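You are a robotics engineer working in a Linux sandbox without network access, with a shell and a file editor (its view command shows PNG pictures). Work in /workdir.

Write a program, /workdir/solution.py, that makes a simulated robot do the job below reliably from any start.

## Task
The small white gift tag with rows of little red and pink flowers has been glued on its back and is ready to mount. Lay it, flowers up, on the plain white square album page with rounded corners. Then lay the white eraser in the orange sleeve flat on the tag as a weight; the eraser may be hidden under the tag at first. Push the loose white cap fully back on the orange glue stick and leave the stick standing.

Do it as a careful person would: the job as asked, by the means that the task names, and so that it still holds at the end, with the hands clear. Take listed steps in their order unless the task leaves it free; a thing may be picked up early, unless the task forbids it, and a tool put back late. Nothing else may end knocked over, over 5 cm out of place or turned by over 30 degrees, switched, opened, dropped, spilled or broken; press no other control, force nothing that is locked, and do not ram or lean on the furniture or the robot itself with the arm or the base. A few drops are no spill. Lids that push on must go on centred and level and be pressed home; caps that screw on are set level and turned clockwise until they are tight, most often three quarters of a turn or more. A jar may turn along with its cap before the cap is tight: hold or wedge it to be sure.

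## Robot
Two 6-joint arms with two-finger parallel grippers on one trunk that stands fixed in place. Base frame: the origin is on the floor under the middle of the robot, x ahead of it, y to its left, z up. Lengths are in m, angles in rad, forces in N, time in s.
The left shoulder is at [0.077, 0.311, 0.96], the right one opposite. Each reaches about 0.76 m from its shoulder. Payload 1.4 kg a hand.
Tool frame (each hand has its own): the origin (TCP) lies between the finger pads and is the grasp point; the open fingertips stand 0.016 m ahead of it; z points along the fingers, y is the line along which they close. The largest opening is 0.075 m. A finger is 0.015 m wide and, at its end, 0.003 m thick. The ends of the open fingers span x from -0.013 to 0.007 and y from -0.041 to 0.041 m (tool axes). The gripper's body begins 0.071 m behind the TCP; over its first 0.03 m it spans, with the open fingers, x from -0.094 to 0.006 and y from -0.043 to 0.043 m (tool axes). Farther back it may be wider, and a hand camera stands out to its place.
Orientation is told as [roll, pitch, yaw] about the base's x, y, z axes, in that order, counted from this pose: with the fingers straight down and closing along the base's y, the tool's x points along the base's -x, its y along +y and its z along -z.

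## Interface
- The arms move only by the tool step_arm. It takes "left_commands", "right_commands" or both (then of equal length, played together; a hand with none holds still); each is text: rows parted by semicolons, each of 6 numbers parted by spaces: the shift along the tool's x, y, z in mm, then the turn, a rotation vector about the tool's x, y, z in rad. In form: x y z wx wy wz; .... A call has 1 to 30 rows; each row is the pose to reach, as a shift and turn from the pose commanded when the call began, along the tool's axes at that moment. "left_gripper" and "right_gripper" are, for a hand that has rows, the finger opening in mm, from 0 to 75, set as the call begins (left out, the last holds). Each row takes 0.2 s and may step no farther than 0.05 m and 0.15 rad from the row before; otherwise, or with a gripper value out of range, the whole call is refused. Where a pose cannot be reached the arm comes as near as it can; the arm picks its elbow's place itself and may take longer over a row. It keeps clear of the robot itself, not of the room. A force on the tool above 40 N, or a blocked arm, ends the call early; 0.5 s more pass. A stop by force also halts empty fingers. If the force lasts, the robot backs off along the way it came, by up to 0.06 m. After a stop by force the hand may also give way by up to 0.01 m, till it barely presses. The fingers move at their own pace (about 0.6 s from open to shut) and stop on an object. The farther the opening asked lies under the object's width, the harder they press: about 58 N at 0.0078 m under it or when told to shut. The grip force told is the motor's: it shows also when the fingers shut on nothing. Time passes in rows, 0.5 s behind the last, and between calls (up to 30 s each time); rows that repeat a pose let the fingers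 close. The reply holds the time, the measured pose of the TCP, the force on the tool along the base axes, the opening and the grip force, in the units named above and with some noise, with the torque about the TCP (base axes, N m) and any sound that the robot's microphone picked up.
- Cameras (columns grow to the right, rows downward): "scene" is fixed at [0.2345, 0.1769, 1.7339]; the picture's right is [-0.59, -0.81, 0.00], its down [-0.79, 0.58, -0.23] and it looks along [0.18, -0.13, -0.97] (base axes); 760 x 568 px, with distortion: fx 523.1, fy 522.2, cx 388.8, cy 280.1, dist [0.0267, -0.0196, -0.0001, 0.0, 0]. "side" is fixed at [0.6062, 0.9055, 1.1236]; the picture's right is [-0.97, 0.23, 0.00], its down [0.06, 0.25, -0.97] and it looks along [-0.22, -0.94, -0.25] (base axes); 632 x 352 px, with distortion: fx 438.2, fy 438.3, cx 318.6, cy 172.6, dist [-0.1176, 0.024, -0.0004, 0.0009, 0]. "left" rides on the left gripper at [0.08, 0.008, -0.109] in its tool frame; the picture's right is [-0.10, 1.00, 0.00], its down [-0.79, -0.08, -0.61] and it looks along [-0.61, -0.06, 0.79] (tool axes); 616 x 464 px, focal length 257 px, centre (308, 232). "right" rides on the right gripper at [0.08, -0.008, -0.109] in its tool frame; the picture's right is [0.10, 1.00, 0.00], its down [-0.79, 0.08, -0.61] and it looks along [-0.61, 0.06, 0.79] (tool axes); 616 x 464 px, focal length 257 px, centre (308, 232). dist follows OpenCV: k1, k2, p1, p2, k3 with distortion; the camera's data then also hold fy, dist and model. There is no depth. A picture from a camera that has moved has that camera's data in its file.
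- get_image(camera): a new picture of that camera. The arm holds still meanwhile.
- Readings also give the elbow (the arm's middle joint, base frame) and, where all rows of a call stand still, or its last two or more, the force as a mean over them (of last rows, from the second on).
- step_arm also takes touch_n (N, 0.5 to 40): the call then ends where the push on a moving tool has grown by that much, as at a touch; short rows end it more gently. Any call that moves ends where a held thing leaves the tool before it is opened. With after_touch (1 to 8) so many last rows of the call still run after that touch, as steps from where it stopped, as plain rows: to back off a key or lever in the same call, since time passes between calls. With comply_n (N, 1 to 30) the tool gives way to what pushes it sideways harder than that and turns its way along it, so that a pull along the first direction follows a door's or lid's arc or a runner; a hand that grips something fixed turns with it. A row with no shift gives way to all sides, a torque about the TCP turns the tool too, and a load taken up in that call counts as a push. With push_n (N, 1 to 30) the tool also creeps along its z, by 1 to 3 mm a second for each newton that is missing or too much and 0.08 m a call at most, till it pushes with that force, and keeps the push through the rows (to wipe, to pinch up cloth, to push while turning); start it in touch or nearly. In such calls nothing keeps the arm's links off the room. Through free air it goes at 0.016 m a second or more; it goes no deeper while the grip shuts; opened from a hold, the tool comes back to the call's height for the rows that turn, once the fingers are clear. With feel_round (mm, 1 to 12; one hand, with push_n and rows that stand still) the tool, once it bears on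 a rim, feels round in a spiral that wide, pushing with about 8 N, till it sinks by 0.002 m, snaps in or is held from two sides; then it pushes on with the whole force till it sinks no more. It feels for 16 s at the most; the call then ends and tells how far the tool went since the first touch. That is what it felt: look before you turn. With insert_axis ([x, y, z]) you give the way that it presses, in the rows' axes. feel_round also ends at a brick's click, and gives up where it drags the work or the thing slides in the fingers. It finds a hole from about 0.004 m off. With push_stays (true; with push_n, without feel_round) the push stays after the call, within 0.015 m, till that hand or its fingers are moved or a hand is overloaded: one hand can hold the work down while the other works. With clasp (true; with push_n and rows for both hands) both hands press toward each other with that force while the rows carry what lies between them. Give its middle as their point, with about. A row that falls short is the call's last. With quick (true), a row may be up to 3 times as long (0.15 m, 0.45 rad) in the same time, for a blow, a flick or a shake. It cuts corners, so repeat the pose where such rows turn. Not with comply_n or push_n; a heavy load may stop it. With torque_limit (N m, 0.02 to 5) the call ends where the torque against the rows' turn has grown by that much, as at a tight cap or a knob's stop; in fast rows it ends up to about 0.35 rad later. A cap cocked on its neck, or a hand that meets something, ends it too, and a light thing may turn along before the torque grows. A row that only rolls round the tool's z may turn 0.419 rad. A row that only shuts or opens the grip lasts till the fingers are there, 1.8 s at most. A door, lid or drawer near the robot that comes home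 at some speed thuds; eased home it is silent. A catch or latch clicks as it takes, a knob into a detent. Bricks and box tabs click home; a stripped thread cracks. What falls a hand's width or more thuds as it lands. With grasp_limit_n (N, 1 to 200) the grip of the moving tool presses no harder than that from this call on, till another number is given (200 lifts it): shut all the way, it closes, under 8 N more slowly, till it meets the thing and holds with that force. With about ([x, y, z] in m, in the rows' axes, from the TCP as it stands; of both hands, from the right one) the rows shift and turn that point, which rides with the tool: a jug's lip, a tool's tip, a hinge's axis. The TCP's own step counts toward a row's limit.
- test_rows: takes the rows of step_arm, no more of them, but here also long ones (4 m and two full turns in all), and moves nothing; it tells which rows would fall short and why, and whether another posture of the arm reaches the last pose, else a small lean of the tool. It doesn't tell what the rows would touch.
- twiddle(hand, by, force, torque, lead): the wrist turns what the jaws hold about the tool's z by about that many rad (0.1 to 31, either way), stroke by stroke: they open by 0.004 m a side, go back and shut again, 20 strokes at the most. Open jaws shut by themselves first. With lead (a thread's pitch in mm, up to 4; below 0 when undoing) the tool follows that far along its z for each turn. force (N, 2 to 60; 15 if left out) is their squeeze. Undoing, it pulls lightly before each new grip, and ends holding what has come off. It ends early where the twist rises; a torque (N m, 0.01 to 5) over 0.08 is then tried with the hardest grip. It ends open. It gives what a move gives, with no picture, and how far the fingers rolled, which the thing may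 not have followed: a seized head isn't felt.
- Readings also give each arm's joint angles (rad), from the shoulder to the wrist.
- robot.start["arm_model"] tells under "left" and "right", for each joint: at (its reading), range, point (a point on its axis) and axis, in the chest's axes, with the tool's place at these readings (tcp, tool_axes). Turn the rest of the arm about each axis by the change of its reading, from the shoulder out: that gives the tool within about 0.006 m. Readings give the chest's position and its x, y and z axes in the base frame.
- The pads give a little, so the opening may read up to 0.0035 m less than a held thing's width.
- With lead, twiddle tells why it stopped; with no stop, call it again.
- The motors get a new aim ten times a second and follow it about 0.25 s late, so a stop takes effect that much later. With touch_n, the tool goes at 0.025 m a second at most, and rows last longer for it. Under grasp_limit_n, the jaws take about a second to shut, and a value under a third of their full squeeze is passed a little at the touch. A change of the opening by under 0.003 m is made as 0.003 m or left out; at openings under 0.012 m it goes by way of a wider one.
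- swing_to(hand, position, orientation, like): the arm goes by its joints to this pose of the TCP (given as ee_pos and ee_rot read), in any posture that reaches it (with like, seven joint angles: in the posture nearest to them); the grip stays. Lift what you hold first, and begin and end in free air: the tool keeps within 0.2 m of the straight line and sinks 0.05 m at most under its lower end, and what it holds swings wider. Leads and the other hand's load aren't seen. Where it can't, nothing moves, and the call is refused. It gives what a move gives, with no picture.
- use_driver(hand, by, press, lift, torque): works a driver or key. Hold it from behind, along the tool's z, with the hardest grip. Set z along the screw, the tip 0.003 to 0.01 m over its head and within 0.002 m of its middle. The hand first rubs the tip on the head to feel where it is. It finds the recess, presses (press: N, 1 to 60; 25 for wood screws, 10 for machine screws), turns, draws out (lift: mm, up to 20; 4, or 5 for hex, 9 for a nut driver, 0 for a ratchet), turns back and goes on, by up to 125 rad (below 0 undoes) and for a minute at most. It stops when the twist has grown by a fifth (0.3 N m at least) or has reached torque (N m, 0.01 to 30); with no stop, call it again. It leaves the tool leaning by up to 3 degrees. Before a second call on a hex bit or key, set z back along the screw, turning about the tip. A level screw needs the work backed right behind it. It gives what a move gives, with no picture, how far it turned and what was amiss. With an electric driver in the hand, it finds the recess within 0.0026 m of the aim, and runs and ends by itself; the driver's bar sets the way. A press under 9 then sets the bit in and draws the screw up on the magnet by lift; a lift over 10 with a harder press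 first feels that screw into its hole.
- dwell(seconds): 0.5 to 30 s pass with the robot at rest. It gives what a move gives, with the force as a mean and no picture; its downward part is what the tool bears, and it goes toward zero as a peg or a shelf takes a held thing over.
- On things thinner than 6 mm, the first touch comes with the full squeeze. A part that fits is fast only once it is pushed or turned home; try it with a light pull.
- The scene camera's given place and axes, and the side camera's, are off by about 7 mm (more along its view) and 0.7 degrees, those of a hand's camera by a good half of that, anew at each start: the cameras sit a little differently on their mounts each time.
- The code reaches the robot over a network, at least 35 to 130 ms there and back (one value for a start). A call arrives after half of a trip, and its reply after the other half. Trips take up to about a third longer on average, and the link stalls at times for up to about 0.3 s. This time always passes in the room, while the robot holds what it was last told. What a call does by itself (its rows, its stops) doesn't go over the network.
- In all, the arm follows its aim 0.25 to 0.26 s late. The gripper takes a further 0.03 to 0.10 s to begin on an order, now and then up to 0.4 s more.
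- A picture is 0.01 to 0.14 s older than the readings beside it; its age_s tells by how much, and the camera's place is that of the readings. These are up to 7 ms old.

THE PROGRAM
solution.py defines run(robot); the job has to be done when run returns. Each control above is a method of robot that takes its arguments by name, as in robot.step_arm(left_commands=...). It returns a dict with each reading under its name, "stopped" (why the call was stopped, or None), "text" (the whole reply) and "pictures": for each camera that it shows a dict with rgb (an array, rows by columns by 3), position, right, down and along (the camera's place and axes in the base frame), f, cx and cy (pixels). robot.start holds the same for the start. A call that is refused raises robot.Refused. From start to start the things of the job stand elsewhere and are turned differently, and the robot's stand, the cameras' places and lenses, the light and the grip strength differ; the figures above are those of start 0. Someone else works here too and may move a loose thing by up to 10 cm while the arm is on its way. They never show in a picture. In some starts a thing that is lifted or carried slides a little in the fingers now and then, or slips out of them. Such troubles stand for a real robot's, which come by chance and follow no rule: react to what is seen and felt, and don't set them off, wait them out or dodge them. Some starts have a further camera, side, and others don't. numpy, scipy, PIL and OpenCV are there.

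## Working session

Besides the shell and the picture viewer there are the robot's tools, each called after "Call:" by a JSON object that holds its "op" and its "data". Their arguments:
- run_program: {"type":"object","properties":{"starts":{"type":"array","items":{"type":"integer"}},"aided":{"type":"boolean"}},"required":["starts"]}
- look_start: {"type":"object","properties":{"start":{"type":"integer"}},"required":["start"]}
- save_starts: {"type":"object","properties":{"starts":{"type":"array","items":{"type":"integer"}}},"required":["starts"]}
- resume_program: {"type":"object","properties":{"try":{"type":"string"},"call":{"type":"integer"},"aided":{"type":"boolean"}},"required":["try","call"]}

Start 0 reads:
t: 0.0
left_ee_pos: [0.2667, 0.4588, 0.9905]
left_ee_rot: [0.011, 0.006, 0.002]
left_force: [0.1, -0.2, -0.2]
left_wrist_torque: [0.01, 0.0, -0.01]
left_width: 0.0751
left_grip_force: 0.1
left_joint angles: [-0.559, 0.093, 0.0, 1.689, 1.36, 1.581, -0.557]
left_elbow: [0.098, 0.3231, 1.223]
right_ee_pos: [0.3034, -0.1371, 0.9923]
right_ee_rot: [0.007, 0.0, 0.004]
right_force: [-0.1, -0.2, 0.1]
right_wrist_torque: [0.02, -0.01, 0.0]
right_width: 0.0751
right_grip_force: 0.2
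right_joint angles: [0.513, 0.222, 0.0, 1.531, 1.388, 1.566, 0.51]
right_elbow: [0.1279, -0.2622, 1.2178]
chest position: [0.0, -0.0001, 0.9598]
chest axes: [[1.0, -0.0002, 0.0], [0.0002, 1.0, 0.0], [0.0, 0.0, 1.0]]
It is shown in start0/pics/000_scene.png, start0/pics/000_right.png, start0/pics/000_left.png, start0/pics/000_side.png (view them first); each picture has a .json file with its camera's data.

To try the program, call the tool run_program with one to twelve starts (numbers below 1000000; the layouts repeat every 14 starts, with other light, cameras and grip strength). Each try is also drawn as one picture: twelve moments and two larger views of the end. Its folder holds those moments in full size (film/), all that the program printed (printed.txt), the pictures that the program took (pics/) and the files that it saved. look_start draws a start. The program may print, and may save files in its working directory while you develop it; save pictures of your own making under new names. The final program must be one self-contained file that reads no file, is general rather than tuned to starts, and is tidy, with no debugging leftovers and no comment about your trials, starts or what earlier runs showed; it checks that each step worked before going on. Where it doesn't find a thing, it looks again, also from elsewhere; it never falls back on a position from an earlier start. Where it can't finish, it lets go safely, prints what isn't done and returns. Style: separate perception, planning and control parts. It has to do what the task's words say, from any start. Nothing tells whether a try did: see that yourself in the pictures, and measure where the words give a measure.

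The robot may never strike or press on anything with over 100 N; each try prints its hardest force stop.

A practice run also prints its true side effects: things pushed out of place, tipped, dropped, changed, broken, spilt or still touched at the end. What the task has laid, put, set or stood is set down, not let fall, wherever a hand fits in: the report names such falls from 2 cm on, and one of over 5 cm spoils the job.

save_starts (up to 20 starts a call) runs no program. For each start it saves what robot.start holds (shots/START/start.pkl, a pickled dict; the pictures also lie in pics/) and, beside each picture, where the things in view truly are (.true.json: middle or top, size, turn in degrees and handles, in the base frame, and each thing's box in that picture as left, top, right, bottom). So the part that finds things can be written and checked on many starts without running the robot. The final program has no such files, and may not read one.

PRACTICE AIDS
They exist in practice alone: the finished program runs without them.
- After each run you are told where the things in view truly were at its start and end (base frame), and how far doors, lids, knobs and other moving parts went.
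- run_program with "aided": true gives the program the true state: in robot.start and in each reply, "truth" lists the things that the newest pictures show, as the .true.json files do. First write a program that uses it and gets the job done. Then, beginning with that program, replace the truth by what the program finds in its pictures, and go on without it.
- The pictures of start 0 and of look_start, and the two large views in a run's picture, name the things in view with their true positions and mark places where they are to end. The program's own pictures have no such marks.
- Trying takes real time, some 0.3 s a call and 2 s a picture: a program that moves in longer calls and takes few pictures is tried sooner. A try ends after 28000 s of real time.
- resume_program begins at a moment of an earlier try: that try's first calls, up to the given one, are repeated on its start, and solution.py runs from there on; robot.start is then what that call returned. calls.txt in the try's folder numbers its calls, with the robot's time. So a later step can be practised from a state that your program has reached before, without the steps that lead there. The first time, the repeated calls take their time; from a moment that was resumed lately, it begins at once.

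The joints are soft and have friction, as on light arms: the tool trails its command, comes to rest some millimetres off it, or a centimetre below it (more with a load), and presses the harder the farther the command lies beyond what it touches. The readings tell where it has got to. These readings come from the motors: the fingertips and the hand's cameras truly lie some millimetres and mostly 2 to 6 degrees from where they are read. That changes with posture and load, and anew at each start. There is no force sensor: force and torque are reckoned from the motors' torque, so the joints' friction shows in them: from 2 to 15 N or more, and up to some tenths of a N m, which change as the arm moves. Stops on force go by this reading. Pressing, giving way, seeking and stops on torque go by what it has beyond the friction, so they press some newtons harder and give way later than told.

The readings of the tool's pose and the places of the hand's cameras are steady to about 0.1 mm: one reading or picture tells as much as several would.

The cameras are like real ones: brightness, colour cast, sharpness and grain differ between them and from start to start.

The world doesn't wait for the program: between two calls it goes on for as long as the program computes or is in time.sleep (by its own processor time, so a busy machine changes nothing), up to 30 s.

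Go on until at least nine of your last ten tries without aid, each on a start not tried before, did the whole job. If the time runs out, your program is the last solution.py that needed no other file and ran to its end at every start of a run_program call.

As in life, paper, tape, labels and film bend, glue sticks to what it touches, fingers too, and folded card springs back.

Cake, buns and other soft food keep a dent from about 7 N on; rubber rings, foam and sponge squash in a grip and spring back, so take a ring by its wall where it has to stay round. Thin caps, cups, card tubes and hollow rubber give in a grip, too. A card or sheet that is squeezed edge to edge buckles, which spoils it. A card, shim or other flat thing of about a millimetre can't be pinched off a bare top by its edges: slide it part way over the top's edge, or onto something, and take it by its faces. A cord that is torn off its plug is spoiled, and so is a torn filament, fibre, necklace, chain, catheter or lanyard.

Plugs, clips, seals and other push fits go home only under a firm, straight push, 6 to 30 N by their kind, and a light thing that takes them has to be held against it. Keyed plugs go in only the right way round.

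```bash
cd /workdir; ls -laR . | head -50; cat start0/pics/*.json; nproc; free -g; python3 -c "import cv2, scipy, numpy; print(cv2.__version__, scipy.__version__, numpy.__version__)"
```

```text
.:
total 16
drwxr-xr-x  4 agent agent 4096 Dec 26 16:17 .
drwxr-xr-x 22 root  root  4096 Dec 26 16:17 ..
drwxr-xr-x  2 agent agent 4096 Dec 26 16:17 pics
drwxr-xr-x  3 agent agent 4096 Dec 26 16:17 start0

./pics:
total 8
drwxr-xr-x 2 agent agent 4096 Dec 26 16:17 .
drwxr-xr-x 4 agent agent 4096 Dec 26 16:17 ..

./start0:
total 12
drwxr-xr-x 3 agent agent 4096 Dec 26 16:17 .
drwxr-xr-x 4 agent agent 4096 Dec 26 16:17 ..
drwxr-xr-x 2 agent agent 4096 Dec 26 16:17 pics

./start0/pics:
total 1592
drwxr-xr-x 2 agent agent   4096 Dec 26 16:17 .
drwxr-xr-x 3 agent agent   4096 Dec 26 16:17 ..
-rw-r--r-- 1 agent agent    198 Jan  1  1970 000_left.json
-rw-r--r-- 1 agent agent 323296 Jan  1  1970 000_left.png
-rw-r--r-- 1 agent agent    194 Jan  1  1970 000_right.json
-rw-r--r-- 1 agent agent 377292 Jan  1  1970 000_right.png
-rw-r--r-- 1 agent agent    274 Jan  1  1970 000_scene.json
-rw-r--r-- 1 agent agent 609068 Jan  1  1970 000_scene.png
-rw-r--r-- 1 agent agent    274 Jan  1  1970 000_side.json
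-rw-r--r-- 1 agent agent 287281 Jan  1  1970 000_side.png
{"position": [0.1878, 0.4654, 1.0989], "right": [0.0974, 0.9952, 0.0092], "down": [0.7898, -0.083, 0.6076], "along": [0.6055, -0.0519, -0.7941], "f": 256.8, "cx": 308.0, "cy": 232.0, "age_s": 0.021}{"position": [0.2231, -0.146, 1.1026], "right": [-0.0995, 0.9951, 0.0058], "down": [0.7865, 0.075, 0.6131], "along": [0.6096, 0.0656, -0.79], "f": 256.8, "cx": 308.0, "cy": 232.0, "age_s": 0.02}{"position": [0.2345, 0.1769, 1.7339], "right": [-0.5907, -0.8069, 0.0], "down": [-0.7859, 0.5754, -0.2264], "along": [0.1827, -0.1337, -0.974], "f": 523.1, "cx": 388.8, "cy": 280.1, "fy": 522.2, "dist": [0.0267, -0.0196, -0.0001, 0.0, 0], "model": "radial", "age_s": 0.031}{"position": [0.6062, 0.9055, 1.1236], "right": [-0.9734, 0.229, 0.0], "down": [0.0579, 0.2463, -0.9675], "along": [-0.2215, -0.9418, -0.253], "f": 438.2, "cx": 318.6, "cy": 172.6, "fy": 438.3, "dist": [-0.1176, 0.024, -0.0004, 0.0009, 0], "model": "radial", "age_s": 0.038}2
               total        used        free      shared  buff/cache   available
Mem:               3           0           3           0           0           3
Swap:              0           0           0
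4.12.0 1.16.1 2.3.5
```

View /workdir/start0/pics/000_scene.png

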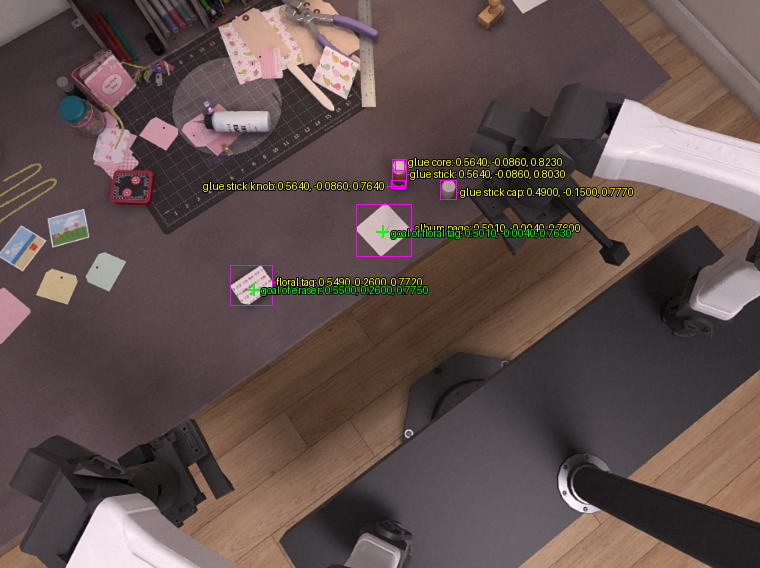

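View /workdir/start0/pics/000_right.png

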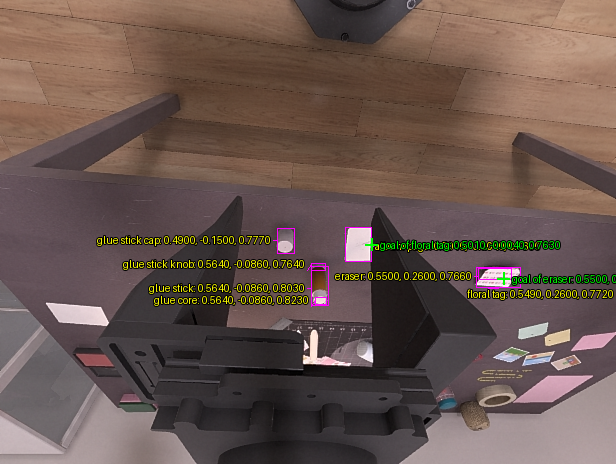

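View /workdir/start0/pics/000_left.png

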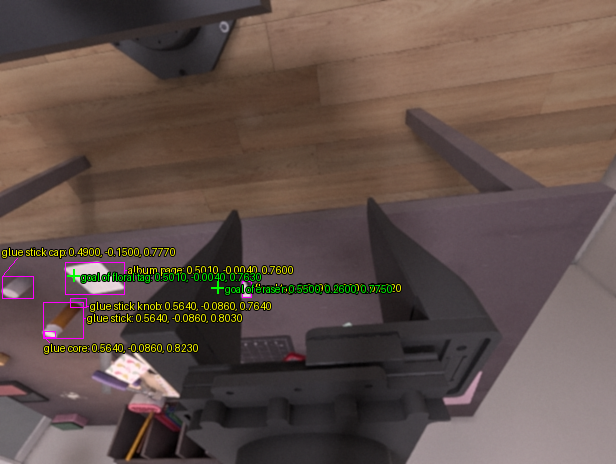

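View /workdir/start0/pics/000_side.png

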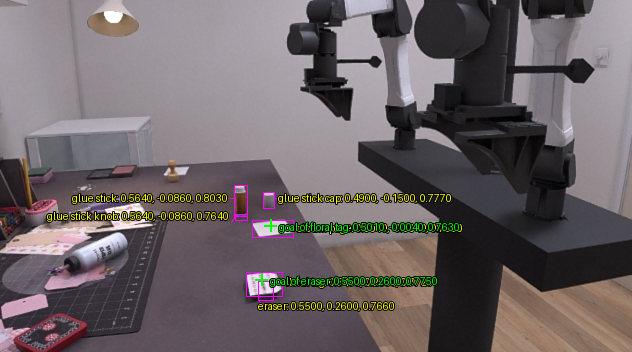

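Call:
{"op": "save_starts", "data": {"starts": [0,1,2,3,4,5,6,7,8,9,10,11,12,13,14,15,16,17,18,19]}}

```text
shots/0: start.pkl, pics/000_scene.true.json, pics/000_right.true.json, pics/000_left.true.json, pics/000_side.true.json
shots/1: start.pkl, pics/000_scene.true.json, pics/000_right.true.json, pics/000_left.true.json, pics/000_side.true.json
shots/2: start.pkl, pics/000_scene.true.json, pics/000_right.true.json, pics/000_left.true.json, pics/000_side.true.json
shots/3: start.pkl, pics/000_scene.true.json, pics/000_right.true.json, pics/000_left.true.json, pics/000_side.true.json
shots/4: start.pkl, pics/000_scene.true.json, pics/000_right.true.json, pics/000_left.true.json, pics/000_side.true.json
shots/5: start.pkl, pics/000_scene.true.json, pics/000_right.true.json, pics/000_left.true.json, pics/000_side.true.json
shots/6: start.pkl, pics/000_scene.true.json, pics/000_right.true.json, pics/000_left.true.json, pics/000_side.true.json
shots/7: start.pkl, pics/000_scene.true.json, pics/000_right.true.json, pics/000_left.true.json, pics/000_side.true.json
shots/8: start.pkl, pics/000_scene.true.json, pics/000_right.true.json, pics/000_left.true.json, pics/000_side.true.json
shots/9: start.pkl, pics/000_scene.true.json, pics/000_right.true.json, pics/000_left.true.json, pics/000_side.true.json
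shots/10: start.pkl, pics/000_scene.true.json, pics/000_right.true.json, pics/000_left.true.json, pics/000_side.true.json
shots/11: start.pkl, pics/000_scene.true.json, pics/000_right.true.json, pics/000_left.true.json, pics/000_side.true.json
shots/12: start.pkl, pics/000_scene.true.json, pics/000_right.true.json, pics/000_left.true.json, pics/000_side.true.json
shots/13: start.pkl, pics/000_scene.true.json, pics/000_right.true.json, pics/000_left.true.json, pics/000_side.true.json
shots/14: start.pkl, pics/000_scene.true.json, pics/000_right.true.json, pics/000_left.true.json, pics/000_side.true.json
shots/15: start.pkl, pics/000_scene.true.json, pics/000_right.true.json, pics/000_left.true.json, pics/000_side.true.json
shots/16: start.pkl, pics/000_scene.true.json, pics/000_right.true.json, pics/000_left.true.json, pics/000_side.true.json
shots/17: start.pkl, pics/000_scene.true.json, pics/000_right.true.json, pics/000_left.true.json, pics/000_side.true.json
shots/18: start.pkl, pics/000_scene.true.json, pics/000_right.true.json, pics/000_left.true.json, pics/000_side.true.json
shots/19: start.pkl, pics/000_scene.true.json, pics/000_right.true.json, pics/000_left.true.json, pics/000_side.true.json
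```

```bash
cd /workdir; ls -R shots/0; cat shots/0/pics/000_scene.true.json; echo; cat shots/0/pics/000_side.true.json; python3 -c "
import pickle
d=pickle.load(open('shots/0/start.pkl','rb'))
for k,v in d.items():
    if k=='pictures':
        for c,p in v.items():
            print(c,{a:(b.shape if a=='rgb' else b) for a,b in p.items()})
    else: print(k,':',v)
"
```

```text
shots/0:
pics
start.pkl

shots/0/pics:
000_left.json
000_left.png
000_left.true.json
000_right.json
000_right.png
000_right.true.json
000_scene.json
000_scene.png
000_scene.true.json
000_side.json
000_side.png
000_side.true.json
{"time_s": 0.0, "things": [{"name": "floral tag", "centre": [0.549, 0.26, 0.772], "size": [0.068, 0.05, 0.0], "yaw": -90.0, "tilt": 0, "foot_top_z": [0.772, 0.772], "box": [230, 265, 272, 305]}, {"name": "album page", "centre": [0.501, -0.004, 0.76], "size": [0.08, 0.076, 0.0], "yaw": -84.0, "tilt": 0, "foot_top_z": [0.76, 0.76], "box": [356, 204, 411, 256]}, {"name": "eraser", "centre": [0.55, 0.26, 0.766], "size": [0.062, 0.022, 0.012], "yaw": -90.0, "tilt": 0, "foot_top_z": [0.76, 0.772]}, {"name": "glue stick", "centre": [0.564, -0.086, 0.803], "size": [0.026, 0.026, 0.067], "yaw": 30.0, "tilt": 0, "foot_top_z": [0.769, 0.836], "box": [392, 159, 406, 186]}, {"name": "glue stick cap", "centre": [0.49, -0.15, 0.777], "size": [0.026, 0.026, 0.034], "yaw": -90.0, "tilt": 0, "foot_top_z": [0.76, 0.793], "box": [440, 180, 456, 199]}, {"name": "glue core", "centre": [0.564, -0.086, 0.823], "moves": "slides", "axis": [0.0, 0.0, 1.0], "now": -0.0, "shut_open": [0.0, 0.012], "box": [395, 160, 404, 170]}, {"name": "glue stick knob", "centre": [0.564, -0.086, 0.764], "handles": [[0.564, -0.086, 0.764]], "moves": "turns", "axis": [0.0, 0.0, 1.0], "pivot": [0.564, -0.086, 0.76],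 "now": -0.0, "shut_open": [0.0, 720.0], "box": [391, 180, 405, 188]}]}
{"time_s": 0.0, "things": [{"name": "floral tag", "centre": [0.549, 0.26, 0.772], "size": [0.068, 0.05, 0.0], "yaw": -90.0, "tilt": 0, "foot_top_z": [0.772, 0.772], "box": [246, 272, 282, 296]}, {"name": "album page", "centre": [0.501, -0.004, 0.76], "size": [0.08, 0.076, 0.0], "yaw": -84.0, "tilt": 0, "foot_top_z": [0.76, 0.76], "box": [252, 220, 293, 237]}, {"name": "eraser", "centre": [0.55, 0.26, 0.766], "size": [0.062, 0.022, 0.012], "yaw": -90.0, "tilt": 0, "foot_top_z": [0.76, 0.772], "box": [258, 281, 273, 300]}, {"name": "glue stick", "centre": [0.564, -0.086, 0.803], "size": [0.026, 0.026, 0.067], "yaw": 30.0, "tilt": 0, "foot_top_z": [0.769, 0.836], "box": [234, 185, 247, 216]}, {"name": "glue stick cap", "centre": [0.49, -0.15, 0.777], "size": [0.026, 0.026, 0.034], "yaw": -90.0, "tilt": 0, "foot_top_z": [0.76, 0.793], "box": [263, 192, 274, 208]}, {"name": "glue core", "centre": [0.564, -0.086, 0.823], "moves": "slides", "axis": [0.0, 0.0, 1.0], "now": -0.0, "shut_open": [0.0, 0.012]}, {"name": "glue stick knob", "centre": [0.564, -0.086, 0.764], "handles": [[0.564, -0.086, 0.764]], "moves": "turns", "axis": [0.0, 0.0, 1.0], "pivot": [0.564, -0.086, 0.76], "now": -0.0, "shut_open": [0.0, 720.0], "box": [235, 214, 247, 220]}]}stopped : None
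text : t: 0.0
left_ee_pos: [0.2667, 0.4588, 0.9905]
left_ee_rot: [0.011, 0.006, 0.002]
left_force: [0.1, -0.2, -0.2]
left_wrist_torque: [0.01, 0.0, -0.01]
left_width: 0.0751
left_grip_force: 0.1
left_joint angles: [-0.559, 0.093, 0.0, 1.689, 1.36, 1.581, -0.557]
left_elbow: [0.098, 0.3231, 1.223]
right_ee_pos: [0.3034, -0.1371, 0.9923]
right_ee_rot: [0.007, 0.0, 0.004]
right_force: [-0.1, -0.2, 0.1]
right_wrist_torque: [0.02, -0.01, 0.0]
right_width: 0.0751
right_grip_force: 0.2
right_joint angles: [0.513, 0.222, 0.0, 1.531, 1.388, 1.566, 0.51]
right_elbow: [0.1279, -0.2622, 1.2178]
chest position: [0.0, -0.0001, 0.9598]
chest axes: [[1.0, -0.0002, 0.0], [0.0002, 1.0, 0.0], [0.0, 0.0, 1.0]]
t : 0.0
left_ee_pos : [0.2667, 0.4588, 0.9905]
left_ee_rot : [0.011, 0.006, 0.002]
left_force : [0.1, -0.2, -0.2]
left_wrist_torque : [0.01, 0.0, -0.01]
left_width : 0.0751
left_grip_force : 0.1
left_joint angles : [-0.559, 0.093, 0.0, 1.689, 1.36, 1.581, -0.557]
left_elbow : [0.098, 0.3231, 1.223]
right_ee_pos : [0.3034, -0.1371, 0.9923]
right_ee_rot : [0.007, 0.0, 0.004]
right_force : [-0.1, -0.2, 0.1]
right_wrist_torque : [0.02, -0.01, 0.0]
right_width : 0.0751
right_grip_force : 0.2
right_joint angles : [0.513, 0.222, 0.0, 1.531, 1.388, 1.566, 0.51]
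right_elbow : [0.1279, -0.2622, 1.2178]
chest position : [0.0, -0.0001, 0.9598]
chest axes : [[1.0, -0.0002, 0.0], [0.0002, 1.0, 0.0], [0.0, 0.0, 1.0]]
scene {'position': array([0.2345, 0.1769, 1.7339]), 'right': array([-0.5907, -0.8069,  0.    ]), 'down': array([-0.7859,  0.5754, -0.2264]), 'along': array([ 0.1827, -0.1337, -0.974 ]), 'f': 523.1, 'cx': 388.8, 'cy': 280.1, 'fy': 522.2, 'dist': array([ 0.0267, -0.0196, -0.0001,  0.    ,  0.    ]), 'model': 'radial', 'age_s': 0.031, 'rgb': (568, 760, 3)}
right {'position': array([ 0.2231, -0.146 ,  1.1026]), 'right': array([-0.0995,  0.9951,  0.0058]), 'down': array([0.7865, 0.075 , 0.6131]), 'along': array([ 0.6096,  0.0656, -0.79  ]), 'f': 256.8, 'cx': 308.0, 'cy': 232.0, 'age_s': 0.02, 'rgb': (464, 616, 3)}
left {'position': array([0.1878, 0.4654, 1.0989]), 'right': array([0.0974, 0.9952, 0.0092]), 'down': array([ 0.7898, -0.083 ,  0.6076]), 'along': array([ 0.6055, -0.0519, -0.7941]), 'f': 256.8, 'cx': 308.0, 'cy': 232.0, 'age_s': 0.021, 'rgb': (464, 616, 3)}
side {'position': array([0.6062, 0.9055, 1.1236]), 'right': array([-0.9734,  0.229 ,  0.    ]), 'down': array([ 0.0579,  0.2463, -0.9675]), 'along': array([-0.2215, -0.9418, -0.253 ]), 'f': 438.2, 'cx': 318.6, 'cy': 172.6, 'fy': 438.3, 'dist': array([-0.1176,  0.024 , -0.0004,  0.0009,  0.    ]), 'model': 'radial', 'age_s': 0.038, 'rgb': (352, 632, 3)}
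arm_model : {'left': {'at': [-0.55868, 0.09198, 0.0, 1.6893, 1.35909, 1.58197, -0.55693], 'range': [[-2.58309, 3.01942], [-1.53589, 2.05949], [0.0, 0.0], [0.03491, 3.05433], [-1.53589, 1.53589], [0.03491, 3.10669], [-2.05949, 2.05949]], 'point': [[0.06, 0.3, -0.0409], [0.077, 0.3106, 0.0], [0.077, 0.3106, 0.0], [0.0975, 0.3234, 0.2629], [0.3113, 0.4571, 0.2703], [0.3449, 0.4781, 0.1964], [0.3112, 0.4575, 0.161]], 'axis': [[0.0, 0.0, -1.0], [-0.5301, 0.8479, 0.0], [0.0, 0.0, 0.0], [-0.5301, 0.8479, 0.0], [-0.5301, 0.8479, 0.0], [0.8479, 0.5301, 0.0011], [0.0049, -0.0101, 0.9999]], 'slides': [False, False, False, False, False, False, False], 'tcp': [0.2666, 0.4588, 0.0303], 'tool_axes': [[-1.0, -0.0018, 0.0049], [-0.0018, 0.9999, 0.0101], [-0.0049, 0.0101, -0.9999]]}, 'right': {'at': [0.51382, 0.22096, 0.0, 1.53013, 1.38719, 1.56556, 0.51016], 'range': [[-2.58309, 3.01942], [-1.53589, 2.05949], [0.0, 0.0], [0.03491, 3.05433], [-1.53589, 1.53589], [0.03491, 3.10669], [-2.05949, 2.05949]], 'point': [[0.06, -0.3, -0.0409], [0.0774, -0.2901, 0.0], [0.0774, -0.2901, 0.0], [0.1278, -0.2617, 0.2576], [0.3471, -0.138, 0.2727], [0.3817, -0.1185, 0.1988], [0.3473, -0.1376, 0.1634]], 'axis': [[0.0, 0.0, 1.0], [-0.4915, 0.8709, 0.0], [0.0, 0.0, 0.0], [-0.4915, 0.8709, 0.0], [-0.4915, 0.8709, 0.0], [-0.8709, -0.4915, -0.0034], [0.0004, 0.0062, -1.0]], 'slides': [False, False, False, False, False, False, False], 'tcp': [0.3033, -0.137, 0.0324], 'tool_axes': [[-1.0, -0.0037, -0.0004], [-0.0037, 1.0, 0.0062], [0.0004, 0.0062, -1.0]]}}
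```

```bash
cd /workdir; cat > summ.py <<'E'
import pickle, json, glob, sys, os
import numpy as np
for s in sorted(int(x) for x in os.listdir('shots')):
    d=pickle.load(open(f'shots/{s}/start.pkl','rb'))
    th={}
    for f in glob.glob(f'shots/{s}/pics/*.true.json'):
        for t in json.load(open(f))['things']: th[t['name']]=t
    print('==',s,list(d['pictures']), 'L',d['left_ee_pos'],'R',d['right_ee_pos'],'chest',d['chest position'], 'scene',d['pictures']['scene']['position'],d['pictures']['scene']['f'],d['pictures']['scene']['rgb'].shape)
    for n,t in th.items():
        if n in('glue stick knob',):continue
        print('   ',n,t['centre'],t.get('size'),t.get('yaw'),t.get('tilt'),t.get('foot_top_z'),t.get('now',''))
E
python3 summ.py
```

```text
== 0 ['scene', 'right', 'left', 'side'] L [0.2667, 0.4588, 0.9905] R [0.3034, -0.1371, 0.9923] chest [0.0, -0.0001, 0.9598] scene [0.2345 0.1769 1.7339] 523.1 (568, 760, 3)
    floral tag [0.549, 0.26, 0.772] [0.068, 0.05, 0.0] -90.0 0 [0.772, 0.772] 
    album page [0.501, -0.004, 0.76] [0.08, 0.076, 0.0] -84.0 0 [0.76, 0.76] 
    eraser [0.55, 0.26, 0.766] [0.062, 0.022, 0.012] -90.0 0 [0.76, 0.772] 
    glue stick [0.564, -0.086, 0.803] [0.026, 0.026, 0.067] 30.0 0 [0.769, 0.836] 
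    glue stick cap [0.49, -0.15, 0.777] [0.026, 0.026, 0.034] -90.0 0 [0.76, 0.793] 
    glue core [0.564, -0.086, 0.823] None None None None -0.0
== 1 ['scene', 'right', 'left', 'side'] L [0.2844, 0.4275, 0.9916] R [0.2971, -0.1492, 0.9918] chest [-0.0, 0.0001, 0.9599] scene [0.6076 0.5261 1.6027] 605.6 (568, 760, 3)
    floral tag [0.499, 0.26, 0.772] [0.068, 0.05, 0.0] -90.0 0 [0.772, 0.772] 
    album page [0.464, -0.014, 0.76] [0.08, 0.076, 0.0] -2.0 0 [0.76, 0.76] 
    eraser [0.5, 0.26, 0.766] [0.062, 0.022, 0.012] -90.0 0 [0.76, 0.772] 
    glue stick [0.477, -0.237, 0.803] [0.026, 0.026, 0.067] -41.0 0 [0.769, 0.836] 
    glue stick cap [0.44, -0.15, 0.777] [0.026, 0.026, 0.034] -90.0 0 [0.76, 0.793] 
    glue core [0.477, -0.237, 0.823] None None None None -0.0
== 2 ['scene', 'right', 'left', 'side'] L [0.2675, 0.4533, 0.9903] R [0.3077, -0.1262, 0.9926] chest [-0.0002, -0.0001, 0.96] scene [0.6432 0.0869 1.7505] 707.2 (568, 760, 3)
    floral tag [0.499, 0.26, 0.772] [0.068, 0.05, 0.0] -90.0 0 [0.772, 0.772] 
    album page [0.594, 0.105, 0.76] [0.08, 0.076, 0.0] 44.0 0 [0.76, 0.76] 
    eraser [0.5, 0.26, 0.766] [0.062, 0.022, 0.012] -90.0 0 [0.76, 0.772] 
    glue stick [0.596, -0.162, 0.803] [0.026, 0.026, 0.067] -56.0 0 [0.769, 0.836] 
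    glue stick cap [0.44, -0.15, 0.777] [0.026, 0.026, 0.034] -90.0 0 [0.76, 0.793] 
    glue core [0.596, -0.162, 0.823] None None None None -0.0
== 3 ['scene', 'right', 'left', 'side'] L [0.2655, 0.4564, 0.989] R [0.2961, -0.1519, 0.9924] chest [0.0, -0.0001, 0.9601] scene [0.5479 0.0492 1.7489] 600.8 (568, 760, 3)
    floral tag [0.499, 0.26, 0.772] [0.068, 0.05, 0.0] -90.0 0 [0.772, 0.772] 
    album page [0.531, 0.076, 0.76] [0.08, 0.076, 0.0] 136.0 0 [0.76, 0.76] 
    eraser [0.5, 0.26, 0.766] [0.062, 0.022, 0.012] -90.0 0 [0.76, 0.772] 
    glue stick [0.544, -0.124, 0.803] [0.026, 0.026, 0.067] -104.0 0 [0.769, 0.836] 
    glue stick cap [0.44, -0.15, 0.777] [0.026, 0.026, 0.034] -90.0 0 [0.76, 0.793] 
    glue core [0.544, -0.124, 0.823] None None None None -0.0
== 4 ['scene', 'right', 'left', 'side'] L [0.3018, 0.3997, 0.9908] R [0.3197, -0.2312, 0.9925] chest [0.0001, 0.0, 0.9601] scene [0.6454 0.4858 1.6212] 625.3 (568, 760, 3)
    floral tag [0.499, 0.21, 0.772] [0.068, 0.05, 0.0] -90.0 0 [0.772, 0.772] 
    album page [0.586, -0.077, 0.76] [0.08, 0.076, 0.0] -80.0 0 [0.76, 0.76] 
    eraser [0.5, 0.21, 0.766] [0.062, 0.022, 0.012] -90.0 0 [0.76, 0.772] 
    glue stick [0.453, -0.326, 0.803] [0.026, 0.026, 0.067] -100.0 0 [0.769, 0.836] 
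    glue core [0.453, -0.326, 0.823] None None None None -0.0
    glue stick cap [0.44, -0.2, 0.777] [0.026, 0.026, 0.034] -90.0 0 [0.76, 0.793] 
    plain gift tag [0.683, 0.415, 0.76] [0.063, 0.037, 0.0] 121.0 0 [0.76, 0.76] 
== 5 ['scene', 'right', 'left', 'side'] L [0.2848, 0.4317, 0.9903] R [0.2967, -0.154, 0.9925] chest [0.0001, -0.0001, 0.96] scene [0.4245 0.3752 1.7528] 714.6 (568, 760, 3)
    floral tag [0.499, 0.21, 0.772] [0.068, 0.05, 0.0] -90.0 0 [0.772, 0.772] 
    album page [0.452, 0.008, 0.76] [0.08, 0.076, 0.0] 45.0 0 [0.76, 0.76] 
    eraser [0.5, 0.21, 0.766] [0.062, 0.022, 0.012] -90.0 0 [0.76, 0.772] 
    glue stick [0.591, -0.196, 0.803] [0.026, 0.026, 0.067] 0.0 0 [0.769, 0.836] 
    glue stick cap [0.44, -0.2, 0.777] [0.026, 0.026, 0.034] -90.0 0 [0.76, 0.793] 
    glue core [0.591, -0.196, 0.823] None None None None -0.0
== 6 ['scene', 'right', 'left', 'side'] L [0.2621, 0.0788, 1.0262] R [0.2973, -0.1516, 0.9927] chest [0.0, -0.0002, 0.9599] scene [0.4161 0.3232 1.6838] 638.5 (568, 760, 3)
    floral tag [0.499, 0.26, 0.772] [0.068, 0.05, 0.0] -90.0 0 [0.772, 0.772] 
    album page [0.531, -0.038, 0.76] [0.08, 0.076, 0.0] 34.0 0 [0.76, 0.76] 
    eraser [0.5, 0.26, 0.766] [0.062, 0.022, 0.012] -90.0 0 [0.76, 0.772] 
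    glue stick [0.603, -0.134, 0.803] [0.026, 0.026, 0.067] 88.0 0 [0.769, 0.836] 
    glue stick cap [0.44, -0.15, 0.777] [0.026, 0.026, 0.034] -90.0 0 [0.76, 0.793] 
    glue core [0.603, -0.134, 0.823] None None None None -0.0
== 7 ['scene', 'right', 'left', 'side'] L [0.2705, 0.0436, 0.993] R [0.3286, -0.2175, 0.9916] chest [0.0, -0.0001, 0.9602] scene [0.3115 0.4345 1.5924] 537.1 (568, 760, 3)
    floral tag [0.499, 0.21, 0.772] [0.068, 0.05, 0.0] -90.0 0 [0.772, 0.772] 
    album page [0.446, 0.028, 0.76] [0.08, 0.076, 0.0] 34.0 0 [0.76, 0.76] 
    eraser [0.5, 0.21, 0.766] [0.062, 0.022, 0.012] -90.0 0 [0.76, 0.772] 
    glue stick [0.515, -0.344, 0.803] [0.026, 0.026, 0.067] -141.0 0 [0.769, 0.836] 
    glue stick cap [0.44, -0.2, 0.777] [0.026, 0.026, 0.034] -90.0 0 [0.76, 0.793] 
    glue core [0.515, -0.344, 0.823] None None None None -0.0
== 8 ['scene', 'right', 'left', 'side'] L [0.2859, 0.4297, 0.9917] R [0.3125, -0.2373, 0.9923] chest [-0.0, -0.0, 0.96] scene [ 0.3864 -0.0332  1.7883] 509.0 (568, 760, 3)
    floral tag [0.549, 0.21, 0.772] [0.068, 0.05, 0.0] -90.0 0 [0.772, 0.772] 
    album page [0.571, 0.095, 0.76] [0.08, 0.076, 0.0] 118.0 0 [0.76, 0.76] 
    eraser [0.55, 0.21, 0.766] [0.062, 0.022, 0.012] -90.0 0 [0.76, 0.772] 
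    glue stick [0.464, -0.254, 0.803] [0.026, 0.026, 0.067] 128.0 0 [0.769, 0.836] 
    glue core [0.464, -0.254, 0.823] None None None None -0.0
    glue stick cap [0.49, -0.2, 0.777] [0.026, 0.026, 0.034] -90.0 0 [0.76, 0.793] 
== 9 ['scene', 'right', 'left', 'side'] L [0.2728, 0.4531, 0.9906] R [0.3016, -0.1415, 0.9924] chest [0.0001, -0.0001, 0.9601] scene [0.4645 0.254  1.7557] 662.3 (568, 760, 3)
    floral tag [0.449, 0.26, 0.772] [0.068, 0.05, 0.0] -90.0 0 [0.772, 0.772] 
    album page [0.499, 0.016, 0.76] [0.08, 0.076, 0.0] 67.0 0 [0.76, 0.76] 
    eraser [0.45, 0.26, 0.766] [0.062, 0.022, 0.012] -90.0 0 [0.76, 0.772] 
    glue stick [0.445, -0.126, 0.803] [0.026, 0.026, 0.067] -148.0 0 [0.769, 0.836] 
    glue core [0.445, -0.126, 0.823] None None None None -0.0
    glue stick cap [0.39, -0.15, 0.777] [0.026, 0.026, 0.034] -90.0 0 [0.76, 0.793] 
    plain gift tag [0.633, 0.465, 0.76] [0.063, 0.037, 0.0] 121.0 0 [0.76, 0.76] 
    tag end [0.656, 0.479, 0.76] None None None None 0.0
== 10 ['scene', 'right', 'left', 'side'] L [0.2687, 0.0517, 0.9928] R [0.3292, -0.2164, 0.9926] chest [0.0001, 0.0001, 0.9599] scene [0.7819 0.2372 1.5478] 634.3 (568, 760, 3)
    floral tag [0.499, 0.21, 0.772] [0.068, 0.05, 0.0] -90.0 0 [0.772, 0.772] 
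    album page [0.482, -0.049, 0.76] [0.08, 0.076, 0.0] 90.0 0 [0.76, 0.76] 
    eraser [0.5, 0.21, 0.766] [0.062, 0.022, 0.012] -90.0 0 [0.76, 0.772] 
    glue stick [0.491, -0.258, 0.803] [0.026, 0.026, 0.067] -103.0 0 [0.769, 0.836] 
    glue core [0.491, -0.258, 0.823] None None None None -0.0
    glue stick cap [0.44, -0.2, 0.777] [0.026, 0.026, 0.034] -90.0 0 [0.76, 0.793] 
== 11 ['scene', 'right', 'left', 'side'] L [0.2851, 0.431, 0.9899] R [0.3284, -0.2178, 0.9927] chest [-0.0, -0.0001, 0.9599] scene [0.3271 0.3436 1.7749] 670.8 (568, 760, 3)
    floral tag [0.499, 0.21, 0.772] [0.068, 0.05, 0.0] -90.0 0 [0.772, 0.772] 
    album page [0.523, 0.034, 0.76] [0.08, 0.076, 0.0] -85.0 0 [0.76, 0.76] 
    eraser [0.5, 0.21, 0.766] [0.062, 0.022, 0.012] -90.0 0 [0.76, 0.772] 
    glue stick [0.622, -0.227, 0.803] [0.026, 0.026, 0.067] 18.0 0 [0.769, 0.836] 
    glue stick cap [0.44, -0.2, 0.777] [0.026, 0.026, 0.034] -90.0 0 [0.76, 0.793] 
    glue core [0.622, -0.227, 0.823] None None None None -0.0
== 12 ['scene', 'right', 'left', 'side'] L [0.2798, 0.443, 0.9913] R [0.3257, -0.2223, 0.9927] chest [0.0001, 0.0001, 0.9598] scene [0.6076 0.1584 1.7802] 729.7 (568, 760, 3)
    floral tag [0.549, 0.21, 0.772] [0.068, 0.05, 0.0] -90.0 0 [0.772, 0.772] 
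    album page [0.674, -0.007, 0.76] [0.08, 0.076, 0.0] -150.0 0 [0.76, 0.76] 
    eraser [0.55, 0.21, 0.766] [0.062, 0.022, 0.012] -90.0 0 [0.76, 0.772] 
    glue stick [0.543, -0.143, 0.803] [0.026, 0.026, 0.067] -72.0 0 [0.769, 0.836] 
    glue stick cap [0.49, -0.2, 0.777] [0.026, 0.026, 0.034] -90.0 0 [0.76, 0.793] 
    glue core [0.543, -0.143, 0.823] None None None None -0.0
== 13 ['scene', 'right', 'left', 'side'] L [0.2816, 0.4355, 0.99] R [0.2849, -0.1741, 0.9923] chest [0.0001, -0.0001, 0.96] scene [0.4851 0.2792 1.7833] 753.0 (568, 760, 3)
    floral tag [0.499, 0.21, 0.772] [0.068, 0.05, 0.0] -90.0 0 [0.772, 0.772] 
    album page [0.559, 0.062, 0.76] [0.08, 0.076, 0.0] -159.0 0 [0.76, 0.76] 
    eraser [0.5, 0.21, 0.766] [0.062, 0.022, 0.012] -90.0 0 [0.76, 0.772] 
    glue stick [0.61, -0.207, 0.803] [0.026, 0.026, 0.067] -128.0 0 [0.769, 0.836] 
    glue stick cap [0.44, -0.2, 0.777] [0.026, 0.026, 0.034] -90.0 0 [0.76, 0.793] 
    glue core [0.61, -0.207, 0.823] None None None None -0.0
== 14 ['scene', 'right', 'left', 'side'] L [0.2652, 0.4565, 1.0094] R [0.2974, -0.1521, 0.9924] chest [0.0001, -0.0001, 0.9599] scene [0.4636 0.2746 1.7404] 702.7 (568, 760, 3)
    floral tag [0.549, 0.26, 0.772] [0.068, 0.05, 0.0] -90.0 0 [0.772, 0.772] 
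    album page [0.501, -0.004, 0.76] [0.08, 0.076, 0.0] -84.0 0 [0.76, 0.76] 
    eraser [0.55, 0.26, 0.766] [0.062, 0.022, 0.012] -90.0 0 [0.76, 0.772] 
    glue stick [0.564, -0.086, 0.803] [0.026, 0.026, 0.067] 30.0 0 [0.769, 0.836] 
    glue stick cap [0.49, -0.15, 0.777] [0.026, 0.026, 0.034] -90.0 0 [0.76, 0.793] 
    glue core [0.564, -0.086, 0.823] None None None None -0.0
== 15 ['scene', 'right', 'left', 'side'] L [0.2608, 0.0779, 0.9929] R [0.3175, -0.233, 0.9926] chest [0.0, -0.0001, 0.96] scene [0.4406 0.1665 1.7183] 547.3 (568, 760, 3)
    floral tag [0.499, 0.26, 0.772] [0.068, 0.05, 0.0] -90.0 0 [0.772, 0.772] 
    album page [0.464, -0.014, 0.76] [0.08, 0.076, 0.0] -2.0 0 [0.76, 0.76] 
    eraser [0.5, 0.26, 0.766] [0.062, 0.022, 0.012] -90.0 0 [0.76, 0.772] 
    glue stick [0.477, -0.237, 0.803] [0.026, 0.026, 0.067] -41.0 0 [0.769, 0.836] 
    glue core [0.477, -0.237, 0.823] None None None None -0.0
    glue stick cap [0.44, -0.15, 0.777] [0.026, 0.026, 0.034] -90.0 0 [0.76, 0.793] 
== 16 ['scene', 'right', 'left', 'side'] L [0.2677, 0.4533, 0.9905] R [0.302, -0.1387, 0.9922] chest [-0.0, -0.0, 0.9601] scene [0.2406 0.2915 1.7487] 641.6 (568, 760, 3)
    floral tag [0.499, 0.26, 0.772] [0.068, 0.05, 0.0] -90.0 0 [0.772, 0.772] 
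    album page [0.594, 0.105, 0.76] [0.08, 0.076, 0.0] 44.0 0 [0.76, 0.76] 
    eraser [0.5, 0.26, 0.766] [0.062, 0.022, 0.012] -90.0 0 [0.76, 0.772] 
    glue stick [0.596, -0.162, 0.803] [0.026, 0.026, 0.067] -56.0 0 [0.769, 0.836] 
    glue stick cap [0.44, -0.15, 0.777] [0.026, 0.026, 0.034] -90.0 0 [0.76, 0.793] 
    glue core [0.596, -0.162, 0.823] None None None None -0.0
== 17 ['scene', 'right', 'left', 'side'] L [0.2589, 0.088, 1.0217] R [0.2961, -0.1547, 0.9923] chest [0.0, 0.0, 0.96] scene [0.7448 0.335  1.5604] 627.5 (568, 760, 3)
    floral tag [0.499, 0.26, 0.772] [0.068, 0.05, 0.0] -90.0 0 [0.772, 0.772] 
    album page [0.531, 0.076, 0.76] [0.08, 0.076, 0.0] 136.0 0 [0.76, 0.76] 
    eraser [0.5, 0.26, 0.766] [0.062, 0.022, 0.012] -90.0 0 [0.76, 0.772] 
    glue stick [0.544, -0.124, 0.803] [0.026, 0.026, 0.067] -104.0 0 [0.769, 0.836] 
    glue stick cap [0.44, -0.15, 0.777] [0.026, 0.026, 0.034] -90.0 0 [0.76, 0.793] 
    glue core [0.544, -0.124, 0.823] None None None None -0.0
== 18 ['scene', 'right', 'left', 'side'] L [0.3021, 0.4002, 0.9905] R [0.2892, -0.2681, 0.992] chest [0.0, 0.0, 0.9601] scene [ 0.6397 -0.0487  1.7578] 623.3 (568, 760, 3)
    floral tag [0.499, 0.21, 0.772] [0.068, 0.05, 0.0] -90.0 0 [0.772, 0.772] 
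    album page [0.586, -0.077, 0.76] [0.08, 0.076, 0.0] -80.0 0 [0.76, 0.76] 
    eraser [0.5, 0.21, 0.766] [0.062, 0.022, 0.012] -90.0 0 [0.76, 0.772] 
    glue stick [0.453, -0.326, 0.803] [0.026, 0.026, 0.067] -100.0 0 [0.769, 0.836] 
    glue core [0.453, -0.326, 0.823] None None None None -0.0
    glue stick cap [0.44, -0.2, 0.777] [0.026, 0.026, 0.034] -90.0 0 [0.76, 0.793] 
    plain gift tag [0.683, 0.415, 0.76] [0.063, 0.037, 0.0] 121.0 0 [0.76, 0.76] 
== 19 ['scene', 'right', 'left', 'side'] L [0.2832, 0.4318, 0.9898] R [0.3189, -0.2322, 0.9924] chest [0.0, 0.0, 0.9601] scene [0.2284 0.153  1.767 ] 488.0 (568, 760, 3)
    floral tag [0.499, 0.21, 0.772] [0.068, 0.05, 0.0] -90.0 0 [0.772, 0.772] 
    album page [0.452, 0.008, 0.76] [0.08, 0.076, 0.0] 45.0 0 [0.76, 0.76] 
    eraser [0.5, 0.21, 0.766] [0.062, 0.022, 0.012] -90.0 0 [0.76, 0.772] 
    glue stick [0.591, -0.196, 0.803] [0.026, 0.026, 0.067] 0.0 0 [0.769, 0.836] 
    glue stick cap [0.44, -0.2, 0.777] [0.026, 0.026, 0.034] -90.0 0 [0.76, 0.793] 
    glue core [0.591, -0.196, 0.823] None None None None -0.0
```

```bash
cd /workdir; cat > mont.py <<'E'
import cv2, numpy as np, sys
def mont(files,out,cols=2,scale=1.0):
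    ims=[cv2.imread(f) if isinstance(f,str) else f for f in files]
    ims=[cv2.resize(i,None,fx=scale,fy=scale,interpolation=cv2.INTER_AREA if scale<1 else cv2.INTER_CUBIC) for i in ims]
    h=max(i.shape[0] for i in ims); w=max(i.shape[1] for i in ims)
    rows=(len(ims)+cols-1)//cols
    M=np.zeros((rows*h,cols*w,3),np.uint8)
    for k,i in enumerate(ims):
        M[k//cols*h:k//cols*h+i.shape[0],k%cols*w:k%cols*w+i.shape[1]]=i
    cv2.imwrite(out,M)
if __name__=='__main__':
    mont(sys.argv[4:],sys.argv[1],int(sys.argv[2]),float(sys.argv[3]))
E
mkdir -p v; python3 mont.py v/m1.png 2 1 shots/{0,1,2,3}/pics/000_scene.png;python3 mont.py v/m2.png 2 1 shots/{4,5,6,7}/pics/000_scene.png; python3 mont.py v/m3.png 3 0.8 shots/{8,9,10,11,12,13}/pics/000_scene.png
```

```text
(no output)
```

View /workdir/v/m1.png

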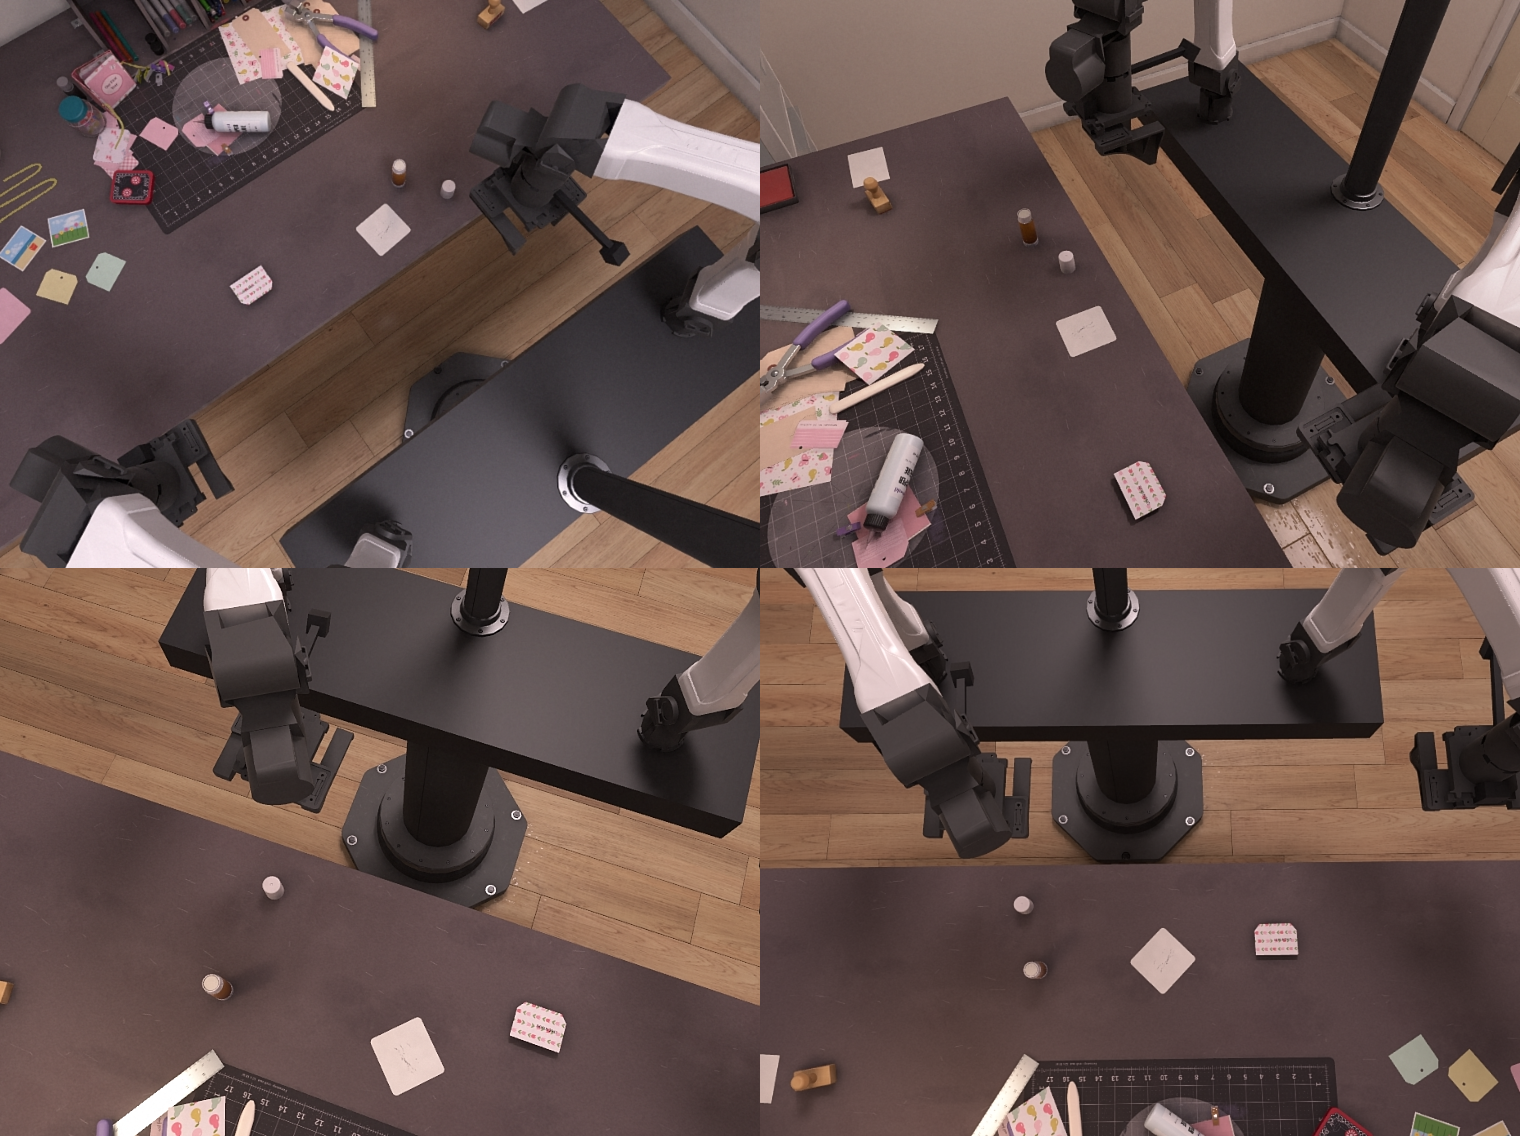

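```bash
cd /workdir; cat > crops.py <<'E'
import cv2, json, numpy as np, sys
from mont import mont
ims=[]
for s in [1,2,5,12,13]:
  for cam in ['scene','side']:
    im=cv2.imread(f'shots/{s}/pics/000_{cam}.png')
    th={t['name']:t for t in json.load(open(f'shots/{s}/pics/000_{cam}.true.json'))['things']}
    for n in ['floral tag','album page','glue stick','glue stick cap']:
        if n in th and 'box' in th[n]:
            b=th[n]['box']; cx,cy=(b[0]+b[2])//2,(b[1]+b[3])//2
            r=45 if n in('floral tag','album page') else 30
            c=cv2.getRectSubPix(im,(2*r,2*r),(cx,cy))
            ims.append(cv2.resize(c,(240,240),interpolation=cv2.INTER_CUBIC))
        else: ims.append(np.zeros((240,240,3),np.uint8))
mont(ims,'v/c.png',8)
E
python3 crops.py
```

```text
(no output)
```

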